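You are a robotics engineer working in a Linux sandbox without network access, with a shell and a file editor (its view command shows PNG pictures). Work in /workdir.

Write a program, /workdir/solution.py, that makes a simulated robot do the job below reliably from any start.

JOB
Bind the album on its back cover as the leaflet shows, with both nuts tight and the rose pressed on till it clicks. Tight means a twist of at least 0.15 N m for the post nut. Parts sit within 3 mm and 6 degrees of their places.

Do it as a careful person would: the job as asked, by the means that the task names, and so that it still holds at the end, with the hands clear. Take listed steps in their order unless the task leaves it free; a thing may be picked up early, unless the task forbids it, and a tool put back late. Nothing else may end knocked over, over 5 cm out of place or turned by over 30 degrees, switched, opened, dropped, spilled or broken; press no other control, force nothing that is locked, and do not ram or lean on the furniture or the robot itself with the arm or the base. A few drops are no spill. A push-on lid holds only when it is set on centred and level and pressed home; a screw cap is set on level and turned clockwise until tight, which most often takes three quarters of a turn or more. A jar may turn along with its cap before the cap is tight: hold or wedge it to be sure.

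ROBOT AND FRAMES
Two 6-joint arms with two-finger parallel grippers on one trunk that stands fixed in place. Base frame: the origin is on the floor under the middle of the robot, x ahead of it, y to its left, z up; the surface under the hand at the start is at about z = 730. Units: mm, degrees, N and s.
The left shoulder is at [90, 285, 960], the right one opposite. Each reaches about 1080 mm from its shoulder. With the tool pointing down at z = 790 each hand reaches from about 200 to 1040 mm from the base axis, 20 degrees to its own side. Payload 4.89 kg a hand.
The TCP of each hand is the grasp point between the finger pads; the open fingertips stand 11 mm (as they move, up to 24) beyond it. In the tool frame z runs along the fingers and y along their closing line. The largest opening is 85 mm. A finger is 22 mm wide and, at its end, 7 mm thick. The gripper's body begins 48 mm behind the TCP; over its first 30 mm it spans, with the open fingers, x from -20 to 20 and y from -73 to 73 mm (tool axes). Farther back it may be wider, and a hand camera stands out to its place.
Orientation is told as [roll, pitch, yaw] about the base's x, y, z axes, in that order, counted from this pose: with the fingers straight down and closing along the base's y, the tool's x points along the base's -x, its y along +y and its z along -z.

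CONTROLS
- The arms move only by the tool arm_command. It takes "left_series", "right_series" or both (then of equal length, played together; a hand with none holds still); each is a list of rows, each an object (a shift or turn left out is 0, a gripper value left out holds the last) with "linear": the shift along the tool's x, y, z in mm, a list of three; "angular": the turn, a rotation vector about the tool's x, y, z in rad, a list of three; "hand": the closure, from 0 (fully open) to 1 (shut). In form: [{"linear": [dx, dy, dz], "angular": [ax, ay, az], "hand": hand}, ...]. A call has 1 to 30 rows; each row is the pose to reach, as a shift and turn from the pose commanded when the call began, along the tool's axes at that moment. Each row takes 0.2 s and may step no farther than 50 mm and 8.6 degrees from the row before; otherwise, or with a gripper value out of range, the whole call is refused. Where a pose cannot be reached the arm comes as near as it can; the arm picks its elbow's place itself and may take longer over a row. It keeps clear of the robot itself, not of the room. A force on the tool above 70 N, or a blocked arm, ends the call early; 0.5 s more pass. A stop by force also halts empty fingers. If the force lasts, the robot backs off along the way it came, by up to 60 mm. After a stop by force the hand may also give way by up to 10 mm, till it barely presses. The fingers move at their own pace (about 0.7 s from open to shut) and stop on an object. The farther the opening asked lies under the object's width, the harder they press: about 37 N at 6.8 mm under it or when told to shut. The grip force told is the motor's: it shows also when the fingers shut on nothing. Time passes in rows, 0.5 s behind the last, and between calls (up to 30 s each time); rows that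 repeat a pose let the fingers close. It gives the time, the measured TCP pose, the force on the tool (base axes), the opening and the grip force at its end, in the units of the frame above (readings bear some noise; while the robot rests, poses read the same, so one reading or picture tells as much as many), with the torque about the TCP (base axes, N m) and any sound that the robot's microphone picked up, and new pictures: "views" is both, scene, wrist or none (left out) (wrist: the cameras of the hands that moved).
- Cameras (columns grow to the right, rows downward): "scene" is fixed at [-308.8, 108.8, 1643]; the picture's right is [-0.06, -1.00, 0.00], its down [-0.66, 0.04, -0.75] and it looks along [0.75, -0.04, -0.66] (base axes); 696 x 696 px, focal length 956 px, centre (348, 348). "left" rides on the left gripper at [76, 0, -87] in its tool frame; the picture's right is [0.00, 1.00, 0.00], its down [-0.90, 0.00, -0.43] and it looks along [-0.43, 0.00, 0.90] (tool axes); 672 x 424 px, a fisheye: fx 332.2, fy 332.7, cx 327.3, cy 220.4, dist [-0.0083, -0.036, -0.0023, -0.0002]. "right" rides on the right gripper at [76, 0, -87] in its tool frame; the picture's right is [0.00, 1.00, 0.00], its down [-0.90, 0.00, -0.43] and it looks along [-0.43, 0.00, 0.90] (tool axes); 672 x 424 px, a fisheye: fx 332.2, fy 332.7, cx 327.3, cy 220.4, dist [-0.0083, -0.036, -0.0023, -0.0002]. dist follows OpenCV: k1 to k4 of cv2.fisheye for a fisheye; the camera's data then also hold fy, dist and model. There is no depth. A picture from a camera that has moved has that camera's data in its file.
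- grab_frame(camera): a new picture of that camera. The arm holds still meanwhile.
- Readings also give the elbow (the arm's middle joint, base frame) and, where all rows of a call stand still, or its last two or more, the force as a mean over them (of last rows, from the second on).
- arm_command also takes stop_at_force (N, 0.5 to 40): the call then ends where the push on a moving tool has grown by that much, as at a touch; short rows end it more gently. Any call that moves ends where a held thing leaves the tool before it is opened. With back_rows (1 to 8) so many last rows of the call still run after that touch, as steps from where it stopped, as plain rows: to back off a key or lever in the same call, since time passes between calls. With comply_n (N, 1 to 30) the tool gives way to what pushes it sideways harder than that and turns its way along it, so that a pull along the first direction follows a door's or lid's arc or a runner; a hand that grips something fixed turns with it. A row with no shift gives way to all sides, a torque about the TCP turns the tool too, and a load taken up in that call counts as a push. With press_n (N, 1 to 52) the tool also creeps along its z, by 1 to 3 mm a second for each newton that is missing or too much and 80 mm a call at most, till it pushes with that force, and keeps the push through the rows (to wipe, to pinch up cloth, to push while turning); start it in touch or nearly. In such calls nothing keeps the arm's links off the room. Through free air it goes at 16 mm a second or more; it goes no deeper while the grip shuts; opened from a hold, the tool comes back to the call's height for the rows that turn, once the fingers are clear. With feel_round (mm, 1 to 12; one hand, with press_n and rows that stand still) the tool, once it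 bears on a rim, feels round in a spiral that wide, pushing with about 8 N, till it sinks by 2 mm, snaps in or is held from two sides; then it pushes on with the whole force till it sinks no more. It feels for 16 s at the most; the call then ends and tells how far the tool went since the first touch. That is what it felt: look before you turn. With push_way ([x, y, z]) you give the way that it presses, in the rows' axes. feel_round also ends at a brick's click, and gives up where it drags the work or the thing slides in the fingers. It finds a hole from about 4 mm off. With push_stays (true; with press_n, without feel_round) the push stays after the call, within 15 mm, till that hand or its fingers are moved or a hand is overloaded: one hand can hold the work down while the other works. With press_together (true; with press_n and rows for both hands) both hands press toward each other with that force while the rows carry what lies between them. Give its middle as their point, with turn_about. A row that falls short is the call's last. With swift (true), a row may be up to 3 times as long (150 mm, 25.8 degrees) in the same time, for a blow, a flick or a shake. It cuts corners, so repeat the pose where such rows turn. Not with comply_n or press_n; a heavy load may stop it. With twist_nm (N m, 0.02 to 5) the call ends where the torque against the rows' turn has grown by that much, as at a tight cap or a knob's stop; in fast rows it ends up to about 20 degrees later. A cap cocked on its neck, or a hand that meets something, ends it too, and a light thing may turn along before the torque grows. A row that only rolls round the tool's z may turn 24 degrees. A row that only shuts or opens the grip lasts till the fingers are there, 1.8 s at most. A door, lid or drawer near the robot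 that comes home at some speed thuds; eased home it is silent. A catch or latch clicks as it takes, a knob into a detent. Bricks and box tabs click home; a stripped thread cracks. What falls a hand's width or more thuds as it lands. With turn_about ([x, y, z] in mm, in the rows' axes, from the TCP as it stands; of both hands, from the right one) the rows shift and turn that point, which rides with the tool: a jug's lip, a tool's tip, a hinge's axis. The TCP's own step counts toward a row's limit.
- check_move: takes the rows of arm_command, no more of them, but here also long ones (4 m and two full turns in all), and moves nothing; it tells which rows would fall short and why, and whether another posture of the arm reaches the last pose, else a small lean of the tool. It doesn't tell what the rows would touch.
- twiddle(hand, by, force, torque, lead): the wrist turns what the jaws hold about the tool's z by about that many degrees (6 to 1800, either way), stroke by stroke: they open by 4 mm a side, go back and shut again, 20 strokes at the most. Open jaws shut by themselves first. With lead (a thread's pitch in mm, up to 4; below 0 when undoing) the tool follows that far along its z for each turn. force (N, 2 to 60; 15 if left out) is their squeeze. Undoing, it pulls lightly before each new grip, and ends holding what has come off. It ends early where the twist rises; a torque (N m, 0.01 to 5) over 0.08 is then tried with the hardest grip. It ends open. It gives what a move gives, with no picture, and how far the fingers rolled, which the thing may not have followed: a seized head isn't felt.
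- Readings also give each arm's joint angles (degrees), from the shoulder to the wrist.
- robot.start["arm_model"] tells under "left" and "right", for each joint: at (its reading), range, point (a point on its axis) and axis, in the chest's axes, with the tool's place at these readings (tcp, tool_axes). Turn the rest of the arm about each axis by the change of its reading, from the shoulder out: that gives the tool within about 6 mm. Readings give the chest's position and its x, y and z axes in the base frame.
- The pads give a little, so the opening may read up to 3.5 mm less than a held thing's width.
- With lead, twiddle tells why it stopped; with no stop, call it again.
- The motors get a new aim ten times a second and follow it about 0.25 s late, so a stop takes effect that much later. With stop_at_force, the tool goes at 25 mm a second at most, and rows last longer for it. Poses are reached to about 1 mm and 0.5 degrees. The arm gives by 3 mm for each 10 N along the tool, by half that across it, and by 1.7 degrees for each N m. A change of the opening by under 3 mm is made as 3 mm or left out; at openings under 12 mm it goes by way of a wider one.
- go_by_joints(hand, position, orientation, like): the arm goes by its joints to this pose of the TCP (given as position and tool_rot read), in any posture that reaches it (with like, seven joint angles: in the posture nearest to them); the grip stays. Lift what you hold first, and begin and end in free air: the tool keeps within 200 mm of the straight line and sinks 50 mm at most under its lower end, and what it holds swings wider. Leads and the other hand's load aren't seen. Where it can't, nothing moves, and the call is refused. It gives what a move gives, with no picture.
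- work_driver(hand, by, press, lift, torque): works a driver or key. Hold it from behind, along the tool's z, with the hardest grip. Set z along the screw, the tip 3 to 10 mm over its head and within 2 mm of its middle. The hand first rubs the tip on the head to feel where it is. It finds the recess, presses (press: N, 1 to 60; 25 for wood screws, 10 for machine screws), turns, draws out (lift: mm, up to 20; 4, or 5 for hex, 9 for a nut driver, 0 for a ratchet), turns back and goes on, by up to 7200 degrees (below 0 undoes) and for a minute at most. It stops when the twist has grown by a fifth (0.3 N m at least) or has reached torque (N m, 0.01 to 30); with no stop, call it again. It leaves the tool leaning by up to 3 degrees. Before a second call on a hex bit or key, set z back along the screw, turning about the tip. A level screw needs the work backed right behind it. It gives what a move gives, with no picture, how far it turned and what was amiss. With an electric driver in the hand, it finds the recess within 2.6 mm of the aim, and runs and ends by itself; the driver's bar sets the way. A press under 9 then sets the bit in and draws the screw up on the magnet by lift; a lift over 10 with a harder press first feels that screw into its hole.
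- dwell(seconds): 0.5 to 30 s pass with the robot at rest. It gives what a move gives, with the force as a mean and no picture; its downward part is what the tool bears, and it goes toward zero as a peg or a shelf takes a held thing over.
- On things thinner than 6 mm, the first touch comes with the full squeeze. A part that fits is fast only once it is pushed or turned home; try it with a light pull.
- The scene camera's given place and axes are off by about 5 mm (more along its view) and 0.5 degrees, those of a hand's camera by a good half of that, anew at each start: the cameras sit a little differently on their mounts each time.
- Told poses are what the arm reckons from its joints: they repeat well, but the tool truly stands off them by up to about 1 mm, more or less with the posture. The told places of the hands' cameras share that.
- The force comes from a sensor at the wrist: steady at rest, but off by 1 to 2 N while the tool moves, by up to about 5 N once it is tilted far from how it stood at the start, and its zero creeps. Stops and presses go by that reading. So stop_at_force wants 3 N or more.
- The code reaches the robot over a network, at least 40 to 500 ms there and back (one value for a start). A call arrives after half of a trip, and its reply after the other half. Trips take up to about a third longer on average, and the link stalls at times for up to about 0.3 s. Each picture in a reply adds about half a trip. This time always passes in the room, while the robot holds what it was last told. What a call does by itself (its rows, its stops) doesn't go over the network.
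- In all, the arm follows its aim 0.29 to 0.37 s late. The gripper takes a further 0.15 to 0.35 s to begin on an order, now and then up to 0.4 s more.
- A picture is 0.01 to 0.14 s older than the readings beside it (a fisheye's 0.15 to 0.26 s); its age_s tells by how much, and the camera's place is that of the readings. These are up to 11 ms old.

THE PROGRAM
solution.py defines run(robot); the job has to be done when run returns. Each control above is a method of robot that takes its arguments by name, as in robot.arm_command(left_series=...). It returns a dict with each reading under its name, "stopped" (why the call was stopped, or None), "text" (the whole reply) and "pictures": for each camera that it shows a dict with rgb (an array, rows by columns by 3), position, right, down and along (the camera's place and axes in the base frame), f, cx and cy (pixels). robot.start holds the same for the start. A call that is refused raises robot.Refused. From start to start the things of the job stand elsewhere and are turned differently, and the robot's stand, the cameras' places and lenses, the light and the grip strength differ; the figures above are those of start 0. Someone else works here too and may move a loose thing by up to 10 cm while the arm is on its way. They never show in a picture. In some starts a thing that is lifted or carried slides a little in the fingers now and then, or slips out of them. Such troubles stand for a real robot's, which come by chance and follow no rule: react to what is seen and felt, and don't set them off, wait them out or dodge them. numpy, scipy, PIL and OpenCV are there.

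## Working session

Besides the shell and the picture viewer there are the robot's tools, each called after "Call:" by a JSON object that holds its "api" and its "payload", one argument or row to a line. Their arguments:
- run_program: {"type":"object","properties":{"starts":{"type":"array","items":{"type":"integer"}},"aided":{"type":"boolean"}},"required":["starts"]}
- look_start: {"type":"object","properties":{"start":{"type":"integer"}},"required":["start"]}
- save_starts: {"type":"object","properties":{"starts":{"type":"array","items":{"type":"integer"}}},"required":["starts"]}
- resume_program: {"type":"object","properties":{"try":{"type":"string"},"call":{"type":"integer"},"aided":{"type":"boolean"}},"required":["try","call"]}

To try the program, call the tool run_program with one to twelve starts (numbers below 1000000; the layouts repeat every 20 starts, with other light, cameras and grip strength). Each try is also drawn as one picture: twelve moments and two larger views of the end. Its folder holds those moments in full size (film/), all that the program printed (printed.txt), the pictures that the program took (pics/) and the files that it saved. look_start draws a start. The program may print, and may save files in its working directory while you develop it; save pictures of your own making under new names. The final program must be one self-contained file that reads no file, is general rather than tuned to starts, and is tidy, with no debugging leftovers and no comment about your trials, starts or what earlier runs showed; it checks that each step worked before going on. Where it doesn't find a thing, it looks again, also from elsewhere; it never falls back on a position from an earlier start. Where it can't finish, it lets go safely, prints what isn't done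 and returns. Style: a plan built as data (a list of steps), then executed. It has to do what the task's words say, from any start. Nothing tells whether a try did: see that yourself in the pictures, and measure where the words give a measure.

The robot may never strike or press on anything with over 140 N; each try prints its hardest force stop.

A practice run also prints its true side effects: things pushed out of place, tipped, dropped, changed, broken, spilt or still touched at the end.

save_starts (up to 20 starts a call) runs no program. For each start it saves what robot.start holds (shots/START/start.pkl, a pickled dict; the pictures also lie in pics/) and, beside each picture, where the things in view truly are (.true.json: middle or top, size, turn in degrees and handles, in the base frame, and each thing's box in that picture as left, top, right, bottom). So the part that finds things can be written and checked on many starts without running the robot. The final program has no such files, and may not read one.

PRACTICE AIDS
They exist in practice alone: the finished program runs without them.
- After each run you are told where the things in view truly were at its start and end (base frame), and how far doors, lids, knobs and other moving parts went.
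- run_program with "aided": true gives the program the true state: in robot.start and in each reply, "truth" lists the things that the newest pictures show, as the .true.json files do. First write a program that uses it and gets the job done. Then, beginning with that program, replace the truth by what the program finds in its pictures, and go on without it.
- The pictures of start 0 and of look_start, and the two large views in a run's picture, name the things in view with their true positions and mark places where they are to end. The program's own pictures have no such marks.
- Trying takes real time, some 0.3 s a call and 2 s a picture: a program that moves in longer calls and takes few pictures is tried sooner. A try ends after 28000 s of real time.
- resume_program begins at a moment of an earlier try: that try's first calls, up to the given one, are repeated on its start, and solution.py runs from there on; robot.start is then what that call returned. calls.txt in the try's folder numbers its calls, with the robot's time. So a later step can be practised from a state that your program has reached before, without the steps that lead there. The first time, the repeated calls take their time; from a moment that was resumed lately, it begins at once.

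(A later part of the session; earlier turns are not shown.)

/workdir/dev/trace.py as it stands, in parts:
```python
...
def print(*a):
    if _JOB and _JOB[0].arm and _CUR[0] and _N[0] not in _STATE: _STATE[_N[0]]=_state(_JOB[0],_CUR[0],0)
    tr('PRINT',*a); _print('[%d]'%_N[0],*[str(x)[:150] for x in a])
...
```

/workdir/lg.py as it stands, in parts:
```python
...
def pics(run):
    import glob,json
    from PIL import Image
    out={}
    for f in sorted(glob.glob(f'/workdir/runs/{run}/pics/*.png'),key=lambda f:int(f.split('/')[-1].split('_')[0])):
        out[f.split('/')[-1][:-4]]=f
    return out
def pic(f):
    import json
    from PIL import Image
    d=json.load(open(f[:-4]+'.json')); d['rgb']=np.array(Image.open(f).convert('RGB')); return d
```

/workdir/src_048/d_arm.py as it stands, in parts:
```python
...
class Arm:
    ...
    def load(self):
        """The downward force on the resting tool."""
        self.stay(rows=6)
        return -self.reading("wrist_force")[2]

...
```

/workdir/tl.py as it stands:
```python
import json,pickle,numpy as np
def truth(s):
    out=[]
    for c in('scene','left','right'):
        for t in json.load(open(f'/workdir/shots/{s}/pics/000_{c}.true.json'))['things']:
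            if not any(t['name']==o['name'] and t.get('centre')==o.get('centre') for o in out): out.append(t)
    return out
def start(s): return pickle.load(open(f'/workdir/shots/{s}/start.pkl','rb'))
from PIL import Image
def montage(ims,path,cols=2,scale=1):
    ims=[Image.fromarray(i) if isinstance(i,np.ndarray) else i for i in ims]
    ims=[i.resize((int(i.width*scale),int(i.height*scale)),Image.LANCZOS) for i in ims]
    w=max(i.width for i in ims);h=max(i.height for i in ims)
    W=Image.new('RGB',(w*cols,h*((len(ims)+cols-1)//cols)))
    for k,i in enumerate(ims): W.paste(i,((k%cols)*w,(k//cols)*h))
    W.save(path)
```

View /workdir/runs/048_start141/film.png

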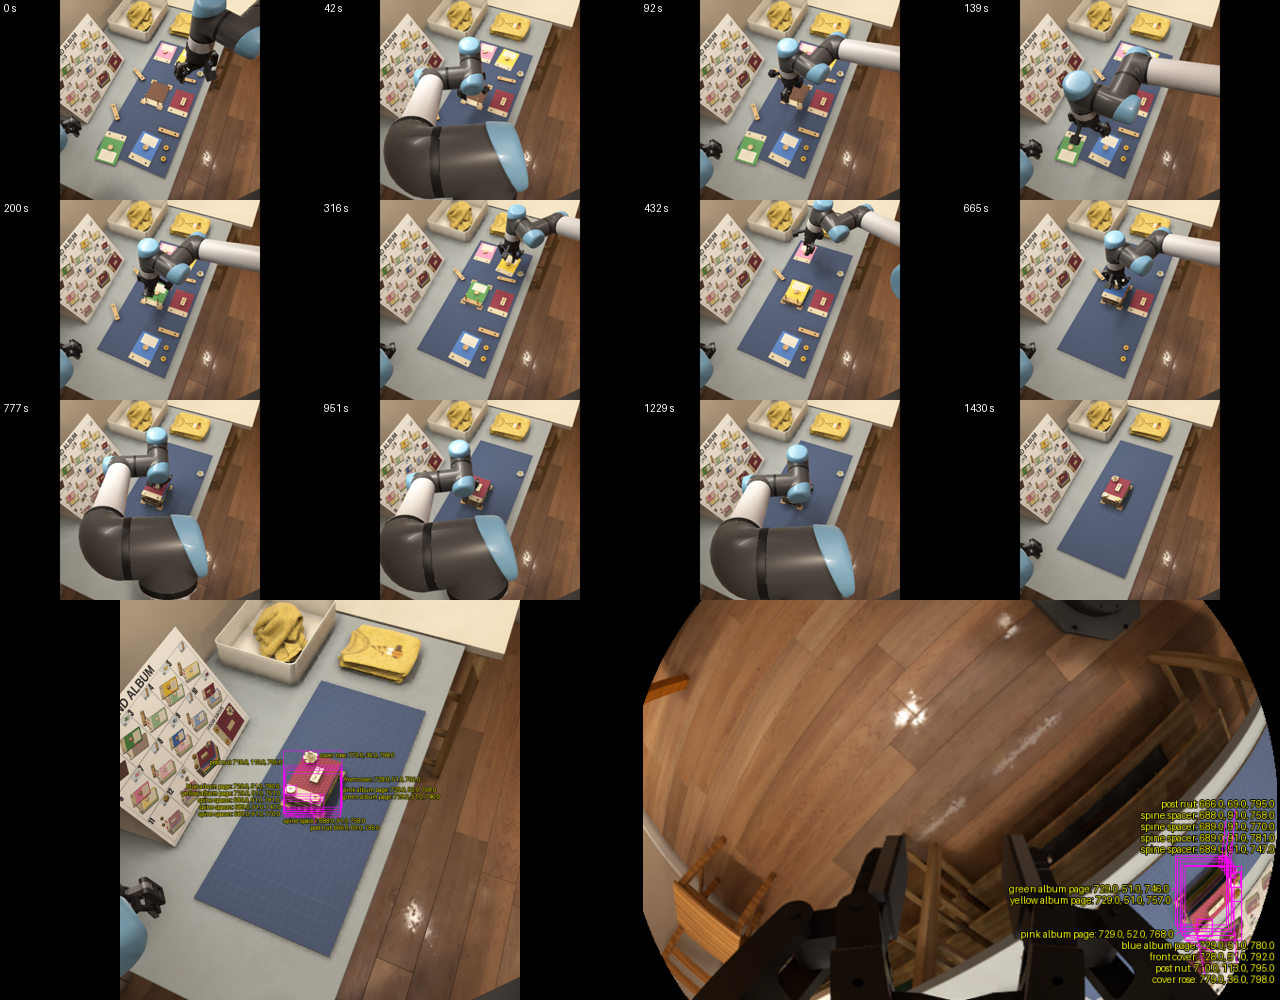

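View /workdir/v/a.png

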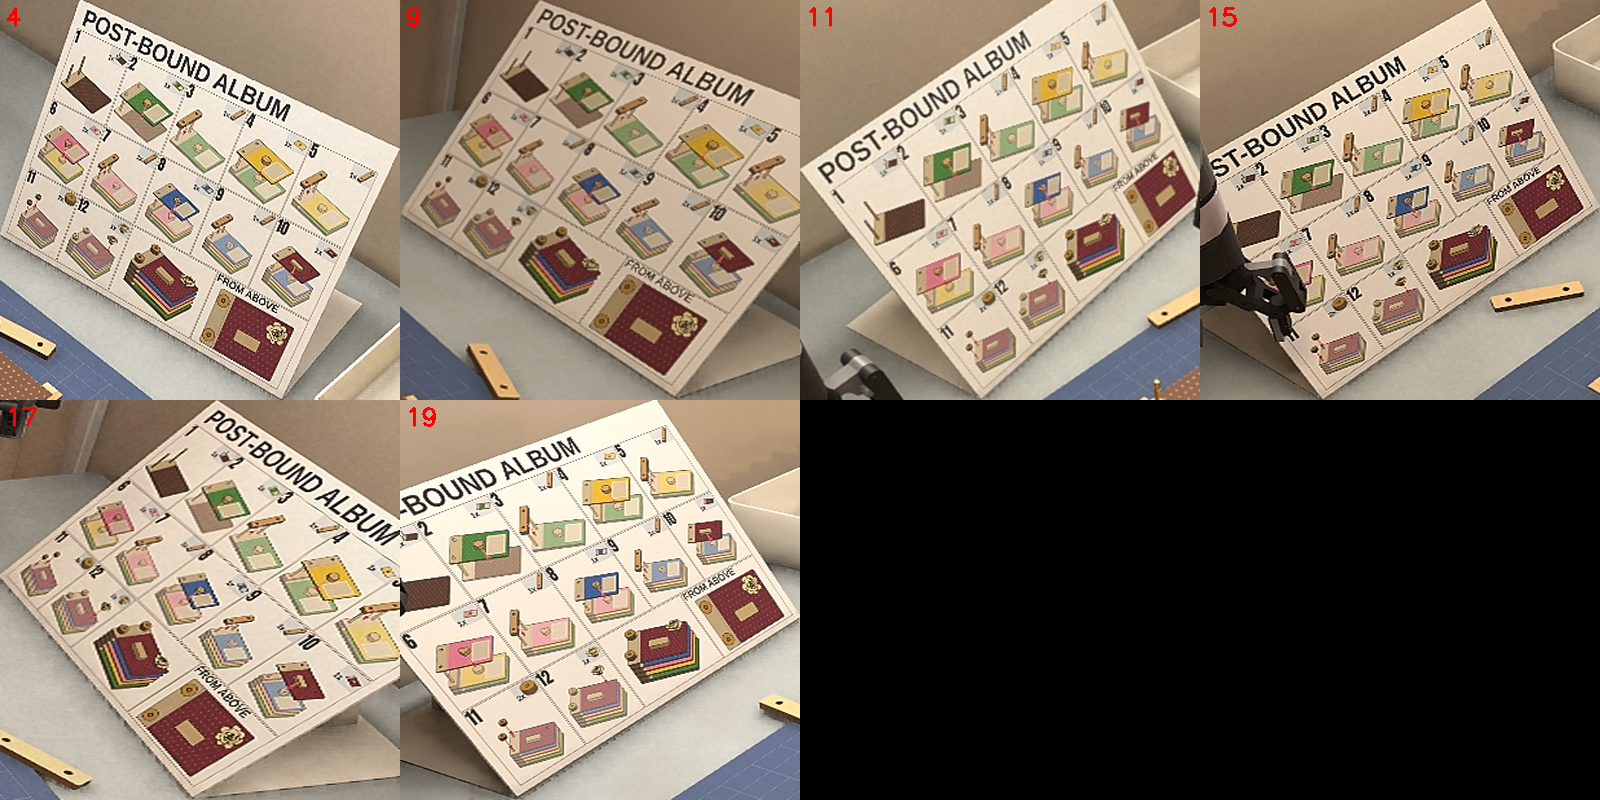

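Call:
{"api": "run_program", "payload": {
  "starts": [150,151,152,153,154,155,156,157,158,159]
}}

```text
start 150: the program ran to its end; ended at 1119 s after 472 calls; force stops 0; side effects: none; picture: runs/049_start150/film.png
truly, at the start (base frame, mm): green album page middle [540.0, 172.0, 742.0], turned 136.0 degrees; spine spacer middle [661.0, 153.0, 740.0], turned 46.0 degrees; yellow album page middle [877.0, -332.0, 742.0], turned -49.0 degrees; spine spacer middle [897.0, -91.0, 740.0], turned -25.0 degrees; pink album page middle [970.0, -201.0, 742.0], turned -118.0 degrees; spine spacer middle [559.0, -50.0, 740.0], turned -48.0 degrees; blue album page middle [488.0, 57.0, 742.0], turned -48.0 degrees; spine spacer middle [770.0, -223.0, 740.0], turned 143.0 degrees; front cover middle [636.0, -184.0, 742.0], turned -44.0 degrees; post nut middle [425.0, -15.0, 742.0], turned -61.0 degrees; post nut middle [456.0, -39.0, 742.0], turned -45.0 degrees; cover rose middle [825.0, -152.0, 745.0], turned 43.0 degrees; album project board middle [707.0, -113.0, 735.0], turned -45.0 degrees; back cover middle [728.0, -92.0, 767.0], turned -45.0 degrees
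truly, at the end (base frame, mm): green album page middle [728.0, -91.0, 746.0], turned -45.0 degrees; spine spacer middle [688.0, -51.0, 747.0], turned 136.0 degrees; yellow album page middle [729.0, -91.0, 757.0], turned -44.0 degrees; spine spacer middle [688.0, -51.0, 781.0], turned -45.0 degrees; pink album page middle [729.0, -90.0, 768.0], turned -45.0 degrees; spine spacer middle [688.0, -51.0, 770.0], turned -45.0 degrees; blue album page middle [729.0, -91.0, 780.0], turned -45.0 degrees; spine spacer middle [688.0, -51.0, 758.0], turned 135.0 degrees; front cover middle [728.0, -91.0, 792.0], turned -45.0 degrees; post nut middle [710.0, -29.0, 795.0], turned -108.0 degrees; post nut middle [666.0, -73.0, 795.0], turned -94.0 degrees; cover rose middle [779.0, -105.0, 798.0], turned -45.0 degrees
The album is bound.

start 151: the program ran to its end; ended at 930 s after 571 calls; force stops 0; side effects: none; picture: runs/049_start151/film.png
truly, at the start (base frame, mm): green album page middle [580.0, -207.0, 742.0], turned -81.0 degrees; spine spacer middle [550.0, -330.0, 740.0], turned -86.0 degrees; yellow album page middle [389.0, -816.0, 742.0], turned 9.0 degrees; spine spacer middle [624.0, -560.0, 740.0], turned 174.0 degrees; pink album page middle [575.0, -700.0, 742.0], turned 94.0 degrees; spine spacer middle [340.0, -324.0, 740.0], turned 107.0 degrees; blue album page middle [435.0, -205.0, 742.0], turned -93.0 degrees; spine spacer middle [431.0, -596.0, 740.0], turned 71.0 degrees; front cover middle [370.0, -480.0, 742.0], turned -89.0 degrees; post nut middle [322.0, -174.0, 742.0], turned -124.0 degrees; post nut middle [338.0, -235.0, 742.0], turned -156.0 degrees; cover rose middle [524.0, -595.0, 745.0], turned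 141.0 degrees; album project board middle [470.0, -480.0, 735.0], turned -90.0 degrees; back cover middle [500.0, -480.0, 767.0], turned -90.0 degrees
truly, at the end (base frame, mm): green album page middle [505.0, -470.0, 748.0], turned -81.0 degrees; spine spacer middle [496.0, -413.0, 749.0], turned -81.0 degrees; yellow album page middle [503.0, -470.0, 759.0], turned -82.0 degrees; spine spacer middle [495.0, -414.0, 761.0], turned -81.0 degrees; pink album page middle [570.0, -705.0, 742.0], turned 92.0 degrees; spine spacer middle [336.0, -320.0, 740.0], turned 107.0 degrees; blue album page middle [431.0, -201.0, 742.0], turned -93.0 degrees; spine spacer middle [428.0, -592.0, 740.0], turned 71.0 degrees; front cover middle [367.0, -476.0, 742.0], turned -89.0 degrees; post nut middle [318.0, -170.0, 742.0], turned -124.0 degrees; post nut middle [334.0, -231.0, 742.0], turned -156.0 degrees; cover rose middle [521.0, -591.0, 745.0], turned 141.0 degrees; back cover middle [504.0, -470.0, 770.0], turned -82.0 degrees; album project board middle [467.0, -476.0, 735.0], turned -90.0 degrees; album leaflet middle [806.0, -502.0, 863.0], turned -80.0 degrees
put on the yellow page: the yellow page sticks on the posts
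put on the pink page: the pink page sticks on the posts
put on the pink page: the pink page sticks on the posts
put on the pink page: stopped in row 9 (right hand): the held thing left the tool; the commanded pose is now the measured one
put on the pink page: the pink page sticks on the posts
put on the pink page: the pink page sticks on the posts
put on the pink page: the pink page sticks on the posts
Not done: put on the pink page; put on the third spacer; put on the blue page; put on the fourth spacer; put on the front cover; screw on the first nut; screw on the second nut; press on the rose

start 152: the program ran to its end; ended at 1149 s after 481 calls; force stops 0; side effects: none; picture: runs/049_start152/film.png
truly, at the start (base frame, mm): green album page middle [577.0, 378.0, 742.0], turned 125.0 degrees; spine spacer middle [693.0, 226.0, 740.0], turned -41.0 degrees; yellow album page middle [904.0, -185.0, 742.0], turned 27.0 degrees; spine spacer middle [702.0, 173.0, 740.0], turned -36.0 degrees; pink album page middle [1026.0, -86.0, 742.0], turned -44.0 degrees; spine spacer middle [594.0, 127.0, 740.0], turned -48.0 degrees; blue album page middle [523.0, 233.0, 742.0], turned -48.0 degrees; spine spacer middle [771.0, -122.0, 740.0], turned 140.0 degrees; front cover middle [672.0, -7.0, 742.0], turned -44.0 degrees; post nut middle [396.0, 216.0, 742.0], turned -15.0 degrees; post nut middle [447.0, 160.0, 742.0], turned 21.0 degrees; cover rose middle [924.0, -37.0, 745.0], turned -139.0 degrees; album project board middle [742.0, 64.0, 735.0], turned -45.0 degrees; back cover middle [764.0, 85.0, 767.0], turned -45.0 degrees
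truly, at the end (base frame, mm): green album page middle [764.0, 85.0, 746.0], turned -45.0 degrees; spine spacer middle [724.0, 126.0, 747.0], turned -45.0 degrees; yellow album page middle [764.0, 85.0, 757.0], turned -45.0 degrees; spine spacer middle [724.0, 125.0, 781.0], turned -45.0 degrees; pink album page middle [764.0, 84.0, 768.0], turned -45.0 degrees; spine spacer middle [725.0, 125.0, 770.0], turned -45.0 degrees; blue album page middle [764.0, 85.0, 780.0], turned -45.0 degrees; spine spacer middle [725.0, 125.0, 758.0], turned 135.0 degrees; front cover middle [764.0, 85.0, 792.0], turned -45.0 degrees; post nut middle [702.0, 104.0, 795.0], turned -61.0 degrees; post nut middle [746.0, 147.0, 795.0], turned -32.0 degrees; cover rose middle [815.0, 71.0, 798.0], turned -46.0 degrees
The album is bound.

start 153: the program ran to its end; ended at 1166 s after 453 calls; force stops 0; side effects: none; picture: runs/049_start153/film.png
truly, at the start (base frame, mm): green album page middle [574.0, 314.0, 742.0], turned -33.0 degrees; spine spacer middle [658.0, 191.0, 740.0], turned -41.0 degrees; yellow album page middle [877.0, -191.0, 742.0], turned -49.0 degrees; spine spacer middle [887.0, -12.0, 740.0], turned 126.0 degrees; pink album page middle [992.0, -101.0, 742.0], turned 117.0 degrees; spine spacer middle [519.0, 85.0, 740.0], turned -48.0 degrees; blue album page middle [488.0, 198.0, 742.0], turned -48.0 degrees; spine spacer middle [771.0, -120.0, 740.0], turned -39.0 degrees; front cover middle [623.0, -39.0, 742.0], turned 45.0 degrees; post nut middle [414.0, 145.0, 742.0], turned -45.0 degrees; post nut middle [366.0, 154.0, 742.0], turned -6.0 degrees; cover rose middle [822.0, -292.0, 745.0], turned -40.0 degrees; album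 project board middle [707.0, 28.0, 735.0], turned -45.0 degrees; back cover middle [728.0, 49.0, 767.0], turned -45.0 degrees; album leaflet middle [952.0, 287.0, 863.0], turned -55.0 degrees
truly, at the end (base frame, mm): green album page middle [728.0, 50.0, 746.0], turned -44.0 degrees; spine spacer middle [688.0, 90.0, 758.0], turned -44.0 degrees; yellow album page middle [729.0, 49.0, 757.0], turned -45.0 degrees; spine spacer middle [688.0, 90.0, 781.0], turned 136.0 degrees; pink album page middle [728.0, 49.0, 768.0], turned -45.0 degrees; spine spacer middle [688.0, 90.0, 747.0], turned -44.0 degrees; blue album page middle [729.0, 49.0, 780.0], turned -45.0 degrees; spine spacer middle [689.0, 90.0, 770.0], turned -44.0 degrees; front cover middle [728.0, 50.0, 792.0], turned -45.0 degrees; post nut middle [710.0, 112.0, 795.0], turned -78.0 degrees; post nut middle [667.0, 68.0, 795.0], turned -54.0 degrees; cover rose middle [779.0, 36.0, 798.0], turned -45.0 degrees
The album is bound.

start 154: the program ran to its end; ended at 994 s after 385 calls; force stops 0; side effects: none; picture: runs/049_start154/film.png
truly, at the start (base frame, mm): green album page middle [556.0, -166.0, 742.0], turned -32.0 degrees; spine spacer middle [575.0, -279.0, 740.0], turned -92.0 degrees; yellow album page middle [385.0, -705.0, 742.0], turned -94.0 degrees; spine spacer middle [577.0, -484.0, 740.0], turned -30.0 degrees; pink album page middle [546.0, -701.0, 742.0], turned -3.0 degrees; spine spacer middle [360.0, -280.0, 740.0], turned -93.0 degrees; blue album page middle [385.0, -155.0, 742.0], turned -93.0 degrees; spine spacer middle [388.0, -574.0, 740.0], turned -110.0 degrees; front cover middle [320.0, -430.0, 742.0], turned -89.0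 degrees; post nut middle [282.0, -218.0, 742.0], turned -17.0 degrees; post nut middle [277.0, -94.0, 742.0], turned 39.0 degrees; cover rose middle [281.0, -659.0, 745.0], turned 134.0 degrees; folded yellow t-shirt middle [455.0, -955.0, 761.0], turned -89.0 degrees; folded yellow t-shirt middle [465.0, -951.0, 740.0], turned -91.0 degrees
truly, at the end (base frame, mm): green album page middle [450.0, -430.0, 746.0], turned -90.0 degrees; spine spacer middle [452.0, -374.0, 770.0], turned -90.0 degrees; yellow album page middle [450.0, -430.0, 757.0], turned -90.0 degrees; spine spacer middle [451.0, -373.0, 781.0], turned -90.0 degrees; pink album page middle [451.0, -430.0, 768.0], turned -90.0 degrees; spine spacer middle [450.0, -373.0, 747.0], turned -90.0 degrees; blue album page middle [451.0, -430.0, 780.0], turned -90.0 degrees; spine spacer middle [451.0, -373.0, 758.0], turned -90.0 degrees; front cover middle [451.0, -430.0, 792.0], turned -90.0 degrees; post nut middle [420.0, -374.0, 795.0], turned -60.0 degrees; post nut middle [482.0, -374.0, 795.0], turned -20.0 degrees; cover rose middle [476.0, -476.0, 798.0], turned -91.0 degrees; back cover middle [451.0, -431.0, 767.0], turned -90.0 degrees; album project board middle [420.0, -430.0, 735.0], turned -90.0 degrees; album leaflet middle [799.0, -433.0, 863.0], turned -95.0 degrees
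The album is bound.

start 155: the program ran to its end; ended at 1061 s after 447 calls; force stops 0; side effects: none; picture: runs/049_start155/film.png
truly, at the start (base frame, mm): green album page middle [571.0, 209.0, 742.0], turned -102.0 degrees; spine spacer middle [658.0, 49.0, 740.0], turned -41.0 degrees; yellow album page middle [877.0, -332.0, 742.0], turned -49.0 degrees; spine spacer middle [863.0, 43.0, 734.0], turned 12.0 degrees; pink album page middle [969.0, -240.0, 742.0], turned -43.0 degrees; spine spacer middle [559.0, -50.0, 740.0], turned -48.0 degrees; blue album page middle [488.0, 57.0, 742.0], turned -48.0 degrees; spine spacer middle [771.0, -262.0, 740.0], turned -39.0 degrees; front cover middle [665.0, -227.0, 742.0], turned 31.0 degrees; post nut middle [361.0, 16.0, 742.0], turned 10.0 degrees; post nut middle [474.0, -45.0, 742.0], turned -158.0 degrees; cover rose middle [772.0, -363.0, 745.0], turned -111.0 degrees; album project board middle [707.0, -113.0, 735.0], turned -45.0 degrees; back cover middle [728.0, -92.0, 767.0], turned -45.0 degrees; album leaflet middle [935.0, 182.0, 863.0], turned -44.0 degrees
truly, at the end (base frame, mm): green album page middle [728.0, -92.0, 746.0], turned -45.0 degrees; spine spacer middle [689.0, -52.0, 758.0], turned -45.0 degrees; yellow album page middle [729.0, -92.0, 757.0], turned -45.0 degrees; spine spacer middle [688.0, -52.0, 781.0], turned -45.0 degrees; pink album page middle [729.0, -92.0, 768.0], turned -45.0 degrees; spine spacer middle [689.0, -51.0, 770.0], turned -45.0 degrees; blue album page middle [728.0, -92.0, 780.0], turned -45.0 degrees; spine spacer middle [689.0, -52.0, 747.0], turned -45.0 degrees; front cover middle [728.0, -92.0, 792.0],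 turned -45.0 degrees; post nut middle [666.0, -74.0, 795.0], turned -14.0 degrees; post nut middle [711.0, -30.0, 795.0], turned 179.0 degrees; cover rose middle [779.0, -107.0, 798.0], turned -46.0 degrees; door lever middle [573.0, 801.0, 1021.0], turned to -0.0 degrees (shut 0.0, open 40.0)
truly, parts that move: door lever turns from 0 (shut) to 40 (open) degrees: -0 at the start, -0 to -0 on the way, -0 at the end
The album is bound.

start 156: the program ran to its end; ended at 1148 s after 454 calls; force stops 0; side effects: none; picture: runs/049_start156/film.png
truly, at the start (base frame, mm): green album page middle [606.0, 240.0, 742.0], turned 25.0 degrees; spine spacer middle [658.0, 120.0, 740.0], turned -41.0 degrees; yellow album page middle [877.0, -262.0, 742.0], turned -49.0 degrees; spine spacer middle [882.0, 4.0, 740.0], turned -10.0 degrees; pink album page middle [993.0, -163.0, 742.0], turned 98.0 degrees; spine spacer middle [559.0, 21.0, 740.0], turned -48.0 degrees; blue album page middle [457.0, 152.0, 742.0], turned 140.0 degrees; spine spacer middle [778.0, -161.0, 740.0], turned 58.0 degrees; front cover middle [636.0, -113.0, 742.0], turned -44.0 degrees; post nut middle [385.0, 101.0, 742.0], turned 1.0 degrees; post nut middle [456.0, 32.0, 742.0], turned -45.0 degrees; cover rose middle [803.0, -353.0, 745.0], turned -64.0 degrees; album project board middle [707.0, -42.0, 735.0], turned -45.0 degrees; back cover middle [728.0, -21.0, 767.0], turned -45.0 degrees
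truly, at the end (base frame, mm): green album page middle [729.0, -20.0, 746.0], turned -45.0 degrees; spine spacer middle [689.0, 20.0, 770.0], turned -45.0 degrees; yellow album page middle [728.0, -21.0, 757.0], turned -46.0 degrees; spine spacer middle [688.0, 20.0, 781.0], turned -45.0 degrees; pink album page middle [729.0, -20.0, 768.0], turned -45.0 degrees; spine spacer middle [689.0, 20.0, 747.0], turned -45.0 degrees; blue album page middle [728.0, -20.0, 780.0], turned -46.0 degrees; spine spacer middle [689.0, 20.0, 758.0], turned 134.0 degrees; front cover middle [728.0, -20.0, 792.0], turned -45.0 degrees; post nut middle [711.0, 42.0, 795.0], turned -41.0 degrees; post nut middle [666.0, -2.0, 795.0], turned -79.0 degrees; cover rose middle [779.0, -35.0, 798.0], turned -45.0 degrees
put on the pink page: stopped in row 7 (right hand): the held thing left the tool; the commanded pose is now the measured one
The album is bound.

start 157: the program ran to its end; ended at 1157 s after 458 calls; force stops 0; side effects: none; picture: runs/049_start157/film.png
truly, at the start (base frame, mm): green album page middle [619.0, 233.0, 742.0], turned 108.0 degrees; spine spacer middle [693.0, 85.0, 740.0], turned -41.0 degrees; yellow album page middle [912.0, -297.0, 742.0], turned -49.0 degrees; spine spacer middle [896.0, 3.0, 740.0], turned 71.0 degrees; pink album page middle [990.0, -144.0, 742.0], turned -18.0 degrees; spine spacer middle [594.0, -14.0, 740.0], turned -48.0 degrees; blue album page middle [523.0, 92.0, 742.0], turned -48.0 degrees; spine spacer middle [745.0, -230.0, 740.0], turned 151.0 degrees; front cover middle [672.0, -148.0, 742.0], turned -44.0 degrees; post nut middle [450.0, 2.0, 742.0], turned -179.0 degrees; post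 nut middle [518.0, -35.0, 742.0], turned 124.0 degrees; cover rose middle [798.0, -353.0, 745.0], turned 19.0 degrees; album project board middle [742.0, -78.0, 735.0], turned -45.0 degrees; back cover middle [764.0, -57.0, 767.0], turned -45.0 degrees
truly, at the end (base frame, mm): green album page middle [765.0, -56.0, 746.0], turned -45.0 degrees; spine spacer middle [724.0, -17.0, 758.0], turned -45.0 degrees; yellow album page middle [765.0, -56.0, 757.0], turned -45.0 degrees; spine spacer middle [724.0, -17.0, 781.0], turned 135.0 degrees; pink album page middle [765.0, -57.0, 768.0], turned -44.0 degrees; spine spacer middle [724.0, -16.0, 747.0], turned -45.0 degrees; blue album page middle [765.0, -57.0, 780.0], turned -45.0 degrees; spine spacer middle [724.0, -17.0, 770.0], turned 135.0 degrees; front cover middle [765.0, -56.0, 792.0], turned -45.0 degrees; post nut middle [746.0, 5.0, 795.0], turned 173.0 degrees; post nut middle [702.0, -39.0, 795.0], turned 105.0 degrees; cover rose middle [816.0, -70.0, 798.0], turned -45.0 degrees
put on the fourth spacer: stopped in row 5 (left hand): the held thing left the tool; the commanded pose is now the measured one
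The album is bound.

start 158: the program ran to its end; ended at 987 s after 369 calls; force stops 0; side effects: none; picture: runs/049_start158/film.png
truly, at the start (base frame, mm): green album page middle [585.0, -183.0, 742.0], turned -63.0 degrees; spine spacer middle [550.0, -330.0, 740.0], turned -86.0 degrees; yellow album page middle [435.0, -755.0, 742.0], turned -94.0 degrees; spine spacer middle [644.0, -580.0, 739.0], turned 113.0 degrees; pink album page middle [570.0, -785.0, 742.0], turned 84.0 degrees; spine spacer middle [410.0, -330.0, 740.0], turned -93.0 degrees; blue album page middle [435.0, -205.0, 742.0], turned -93.0 degrees; spine spacer middle [420.0, -609.0, 740.0], turned 156.0 degrees; front cover middle [370.0, -480.0, 742.0], turned -89.0 degrees; post nut middle [319.0, -202.0, 742.0], turned -64.0 degrees; post nut middle [325.0, -274.0, 742.0], turned -8.0 degrees; cover rose middle [311.0, -599.0, 745.0], turned -39.0 degrees; album project board middle [470.0, -480.0, 735.0], turned -90.0 degrees; back cover middle [500.0, -480.0, 767.0], turned -90.0 degrees
truly, at the end (base frame, mm): green album page middle [501.0, -480.0, 746.0], turned -90.0 degrees; spine spacer middle [500.0, -423.0, 770.0], turned -90.0 degrees; yellow album page middle [500.0, -481.0, 757.0], turned -90.0 degrees; spine spacer middle [500.0, -423.0, 747.0], turned 90.0 degrees; pink album page middle [500.0, -480.0, 768.0], turned -90.0 degrees; spine spacer middle [501.0, -424.0, 781.0], turned -90.0 degrees; blue album page middle [500.0, -481.0, 780.0], turned -90.0 degrees; spine spacer middle [500.0, -424.0, 758.0], turned -90.0 degrees; front cover middle [500.0, -480.0, 792.0], turned -90.0 degrees; post nut middle [532.0, -424.0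, 795.0], turned -112.0 degrees; post nut middle [470.0, -423.0, 795.0], turned -52.0 degrees; cover rose middle [526.0, -526.0, 798.0], turned -90.0 degrees; back cover middle [500.0, -480.0, 767.0], turned -90.0 degrees; album project board middle [470.0, -480.0, 735.0], turned -90.0 degrees; album leaflet middle [834.0, -429.0, 863.0], turned -97.0 degrees
The album is bound.

start 159: the program ran to its end; ended at 1214 s after 433 calls; force stops 0; side effects: none; picture: runs/049_start159/film.png
truly, at the start (base frame, mm): green album page middle [619.0, 284.0, 742.0], turned 107.0 degrees; spine spacer middle [667.0, 142.0, 740.0], turned 163.0 degrees; yellow album page middle [912.0, -226.0, 742.0], turned -49.0 degrees; spine spacer middle [857.0, 92.0, 740.0], turned -52.0 degrees; pink album page middle [1044.0, -107.0, 742.0], turned -41.0 degrees; spine spacer middle [594.0, 57.0, 740.0], turned -48.0 degrees; blue album page middle [523.0, 163.0, 742.0], turned -48.0 degrees; spine spacer middle [832.0, -148.0, 740.0], turned 156.0 degrees; front cover middle [683.0, -93.0, 742.0], turned -56.0 degrees; post nut middle [430.0, 141.0, 742.0], turned 58.0 degrees; post nut middle [477.0, 69.0, 742.0], turned -96.0 degrees; cover rose middle [926.0, -23.0, 745.0], turned -57.0 degrees; album project board middle [742.0, -7.0, 735.0], turned -45.0 degrees; back cover middle [764.0, 14.0, 767.0], turned -45.0 degrees; album leaflet middle [996.0, 272.0, 863.0], turned -42.0 degrees
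truly, at the end (base frame, mm): green album page middle [764.0, 15.0, 746.0], turned -45.0 degrees; spine spacer middle [724.0, 55.0, 758.0], turned 135.0 degrees; yellow album page middle [764.0, 15.0, 757.0], turned -45.0 degrees; spine spacer middle [724.0, 55.0, 781.0], turned -45.0 degrees; pink album page middle [764.0, 15.0, 768.0], turned -45.0 degrees; spine spacer middle [724.0, 55.0, 770.0], turned -45.0 degrees; blue album page middle [764.0, 15.0, 780.0], turned -45.0 degrees; spine spacer middle [724.0, 55.0, 747.0], turned 135.0 degrees; front cover middle [764.0, 15.0, 792.0], turned -45.0 degrees; post nut middle [702.0, 33.0, 795.0], turned 11.0 degrees; post nut middle [746.0, 77.0, 795.0], turned -111.0 degrees; cover rose middle [815.0, 1.0, 798.0], turned -45.0 degrees
The album is bound.
```

View /workdir/runs/049_start151/film.png

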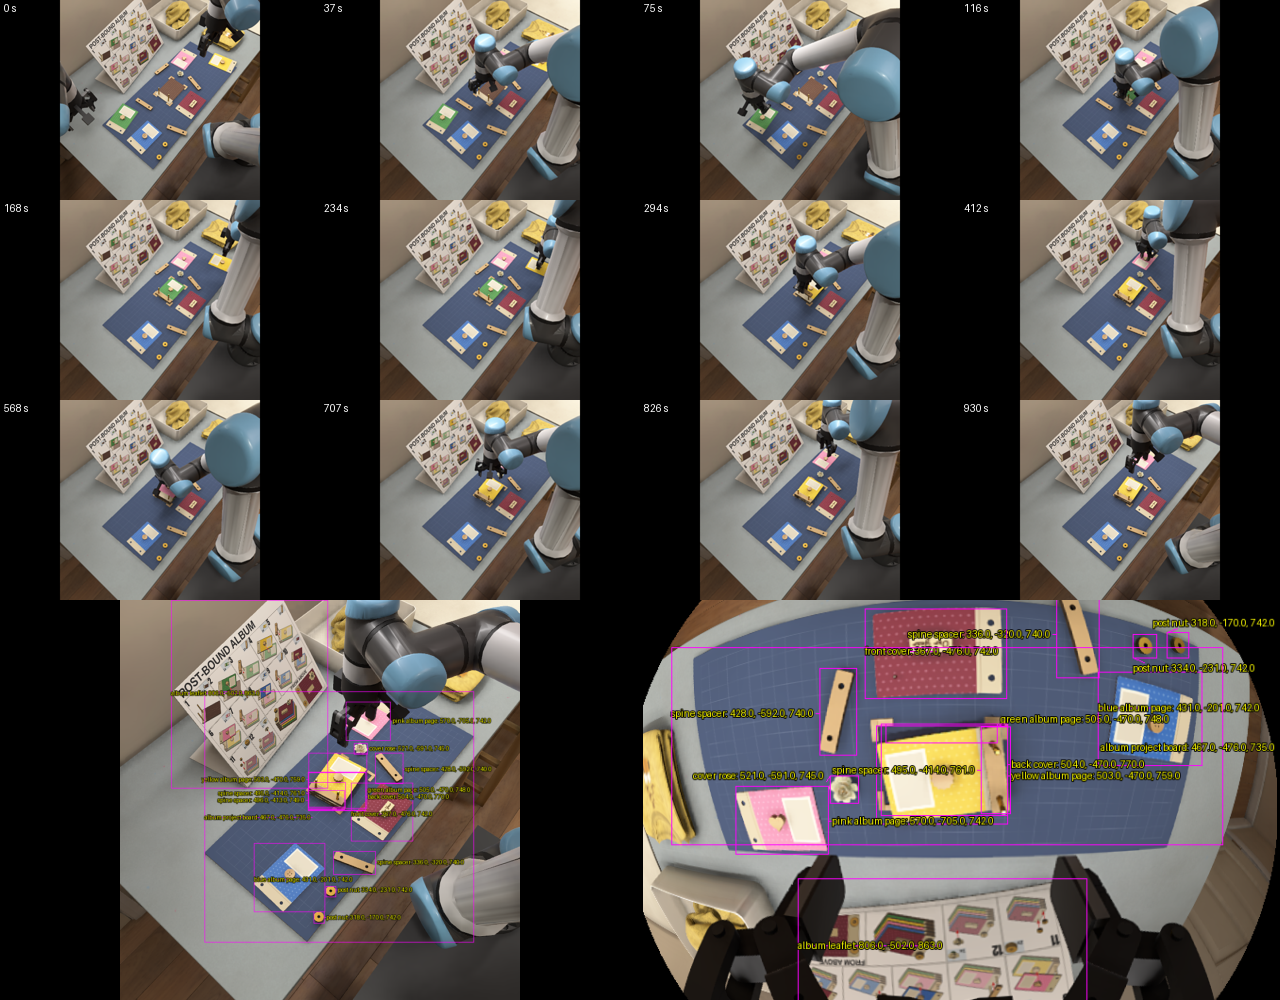

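```bash
cd /workdir && cat > /tmp/a.py <<'E'
import json,glob,numpy as np,sys
run='049_start151'
fs=sorted(glob.glob(f'runs/{run}/pics/*.json'),key=lambda f:int(f.split('/')[-1].split('_')[0]))
print(len(fs), json.load(open(fs[5])).keys())
for f in fs[:75]:
    n=int(f.split('/')[-1].split('_')[0])
    if 'true' in f: continue
    d=json.load(open(f))
    print(f.split('/')[-1][:-5],np.round(d['position'],1),round(float(np.degrees(np.arctan2(d['right'][1],d['right'][0])))-90,1))
E
./py /tmp/a.py
```

```text
166 dict_keys(['position', 'right', 'down', 'along', 'f', 'cx', 'cy', 'fy', 'dist', 'model', 'age_s'])
000_left [ 482.1  -51.9 1106.5] 0.1
000_scene [ 164.1   10.4 1638.8] -230.0
000_right [ 305.5 -540.2 1167.2] 0.1
004_right [ 505.3 -405.6  990.7] -89.5
012_right [ 459.7 -399.8  923.8] -90.2
015_right [ 539.4 -399.   923.6] -90.2
018_right [ 575.4 -419.5  923.7] -180.2
022_right [ 423.9 -419.8  923.7] -0.4
025_right [ 500.  -551.8  923.9] 89.9
029_right [ 471.9 -791.1 1027.6] -89.6
031_right [ 471.9 -621.1 1027. ] -90.1
034_right [ 470.8 -452.  1028.5] -89.8
036_right [ 469.2 -282.2 1027.1] -89.8
039_right [ 468.9 -110.9 1027. ] -89.8
043_right [ 568.2 -131.7  922.1] -81.0
047_right [ 568.5 -131.5  876.4] -80.5
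052_right [ 567.5 -132.5  926.2] -81.0
055_right [ 502.9 -404.3  921.7] -92.7
062_right [ 504.  -405.1  906.8] -93.0
065_right [ 503.7 -404.7  854.4] -93.0
079_right [ 474.4 -334.   922.1] 4.2
082_right [ 474.  -333.7  874.1] 4.1
087_right [ 473.9 -333.4  927.1] 4.2
089_right [ 423.6 -422.   920.1] 0.3
093_right [ 423.7 -423.6  905.2] 0.3
095_right [ 422.9 -422.9  855.8] 0.3
108_right [ 316.7 -825.4  921.9] 8.7
112_right [ 316.5 -826.6  876.4] 9.2
116_right [ 315.8 -825.4  926.4] 8.7
119_right [ 502.  -402.9  920.8] -90.1
126_right [ 500.8 -402.5  906.3] -90.1
128_right [ 500.9 -402.8  892.4] -90.1
131_right [ 498.8 -399.9  891.8] -90.0
135_right [ 500.3 -383.1  868.3] -89.8
143_right [ 497.5 -369.   937.2] -89.5
145_right [ 500.1 -425.   934.6] -89.5
149_right [ 312.6 -788.5  923.3] 8.5
152_right [ 313.1 -789.6  876.4] 9.0
157_right [ 312.9 -789.4  927.4] 9.0
159_right [ 501.7 -404.3  921.1] -89.1
164_right [ 498.  -403.7  905.5] -89.0
166_right [ 499.  -404.2  865.6] -89.0
178_right [ 630.2 -484.4  922.3] -94.9
182_right [ 631.6 -482.3  873.8] -95.2
186_right [ 632.4 -482.4  926.7] -95.7
188_right [ 422.8 -423.7  921.6] 0.9
195_right [ 421.9 -423.2  904.7] 1.0
197_right [ 422.2 -422.5  867.3] 1.0
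208_right [ 580.  -774.7  921. ] -265.9
211_right [ 581.6 -772.9  876.4] -265.9
216_right [ 581.3 -772.   927.1] -265.9
219_right [ 499.1 -404.3  922.5] -89.2
226_right [ 498.9 -410.2  909. ] -90.2
228_right [ 498.9 -409.7  890.1] -90.2
231_right [ 498.5 -398.3  880.2] -90.4
234_right [ 491.7 -387.5  872.4] -88.3
237_right [ 494.1 -385.9  873.7] -88.3
241_right [ 490.7 -384.9  875.7] -87.6
244_right [ 490.4 -382.2  877.6] -87.7
254_right [ 499.6 -370.4  946. ] -88.9
256_right [ 500.2 -424.8  946.3] -89.2
260_right [ 574.2 -776.1  922.1] -266.0
263_right [ 575.  -776.1  876.6] -265.5
268_right [ 575.1 -776.5  926.6] -265.5
271_right [ 494.7 -396.7  920.6] -85.5
276_right [ 492.3 -397.4  906.8] -85.5
279_right [ 493.4 -397.   880.1] -85.5
282_right [ 494.8 -394.9  878.9] -85.8
285_right [ 495.4 -391.7  876.8] -85.6
288_right [ 496.6 -390.2  875.1] -86.1
291_right [ 494.1 -387.9  872.7] -86.4
294_right [ 495.4 -385.7  871.8] -85.9
297_right [ 495.9 -384.4  870.8] -85.9
301_right [ 494.2 -382.9  870. ] -85.9
304_right [ 494.3 -380.6  870. ] -85.7
```

```bash
cd /workdir && cat > /tmp/a.py <<'E'
from lg import *
P=pics('049_start151')
ims=[]
for k in('116','119','126','128','131','135','143','166','197','216','219','226','228','231','234','244'):
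    im=pic(P[k+'_right'])['rgb'][:,120:560].copy(); cv2.putText(im,k,(5,25),0,0.8,(255,0,0),2); ims.append(im)
montage(ims,'v/a.png',4,1)
E
./py /tmp/a.py; sed -n 100,135p runs/049_start151/calls.txt | tr '\n' ';'
```

```text
100 191.4 s arm_command;101 193.3 s arm_command;102 194.3 s arm_command;103 195.4 s arm_command;104 196.6 s arm_command;105 197.5 s arm_command;106 198.8 s arm_command;107 200.7 s arm_command;108 201.6 s arm_command;109 203.0 s check_move;110 207.8 s arm_command;111 209.8 s arm_command;112 210.9 s arm_command;113 212.5 s arm_command;114 217.4 s arm_command;115 218.3 s arm_command;116 219.9 s arm_command;117 220.8 s arm_command;118 221.2 s check_move;119 225.9 s arm_command;120 226.8 s arm_command;121 228.5 s arm_command;122 231.2 s arm_command;123 232.2 s arm_command;124 234.2 s arm_command;125 235.7 s arm_command;126 237.4 s arm_command;127 238.4 s arm_command;128 242.6 s arm_command;129 243.5 s arm_command;130 245.0 s arm_command;131 246.5 s arm_command;132 248.2 s arm_command;133 249.2 s arm_command;134 252.2 s arm_command;135 253.1 s arm_command;
```

View /workdir/v/a.png

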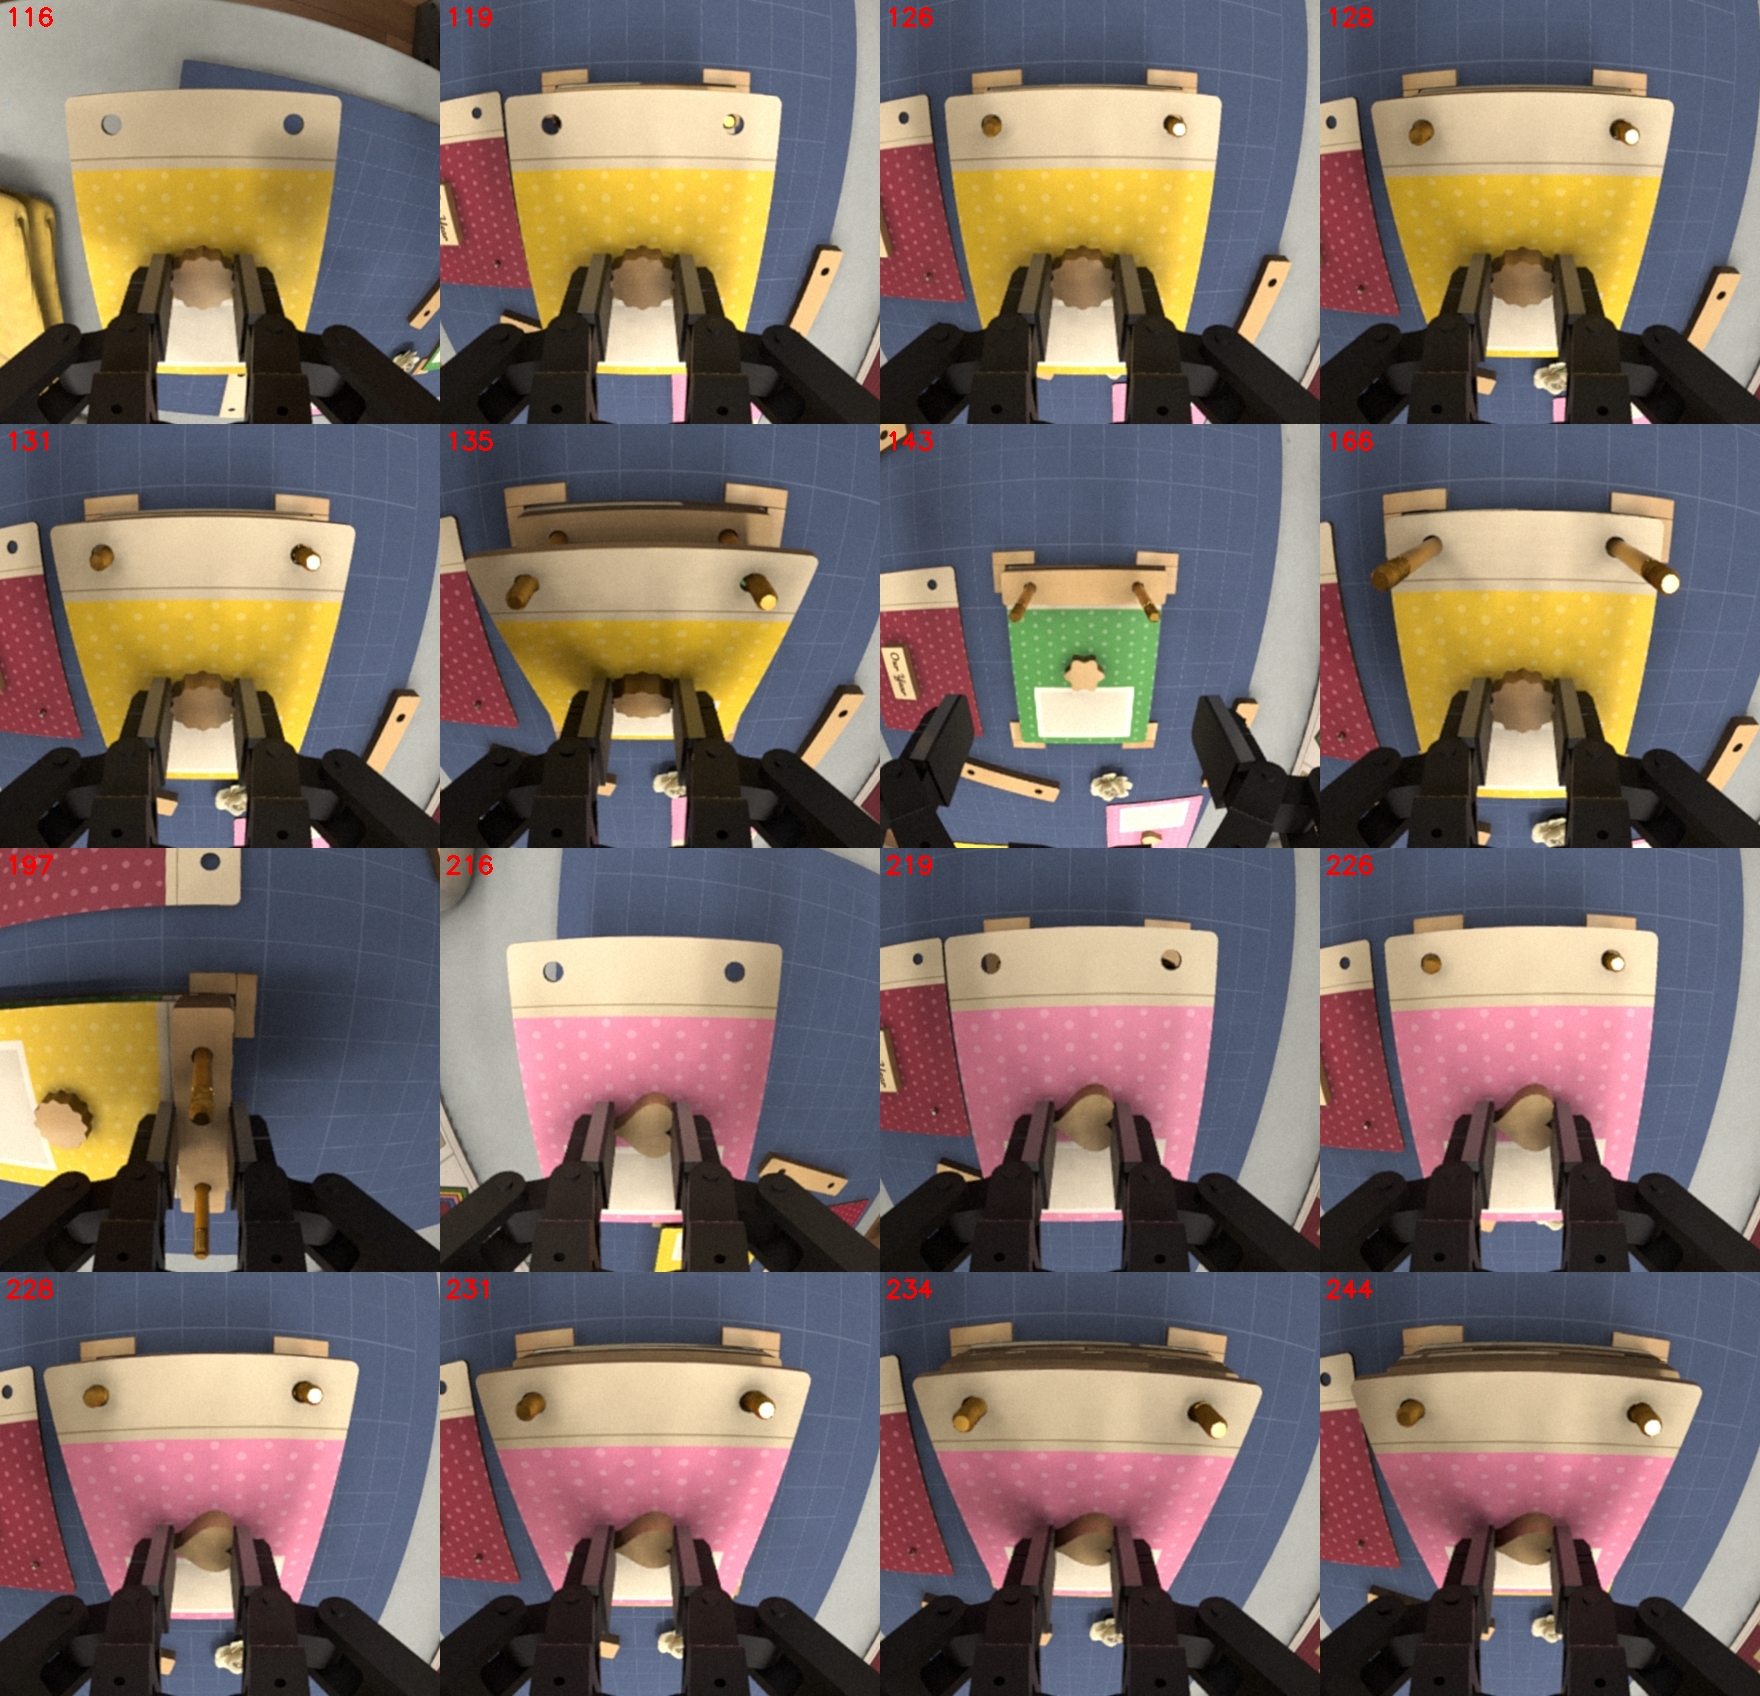

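Call:
{"api": "save_starts", "payload": {
  "starts": [151]
}}

```text
shots/151: start.pkl, pics/000_scene.true.json, pics/000_right.true.json, pics/000_left.true.json
```

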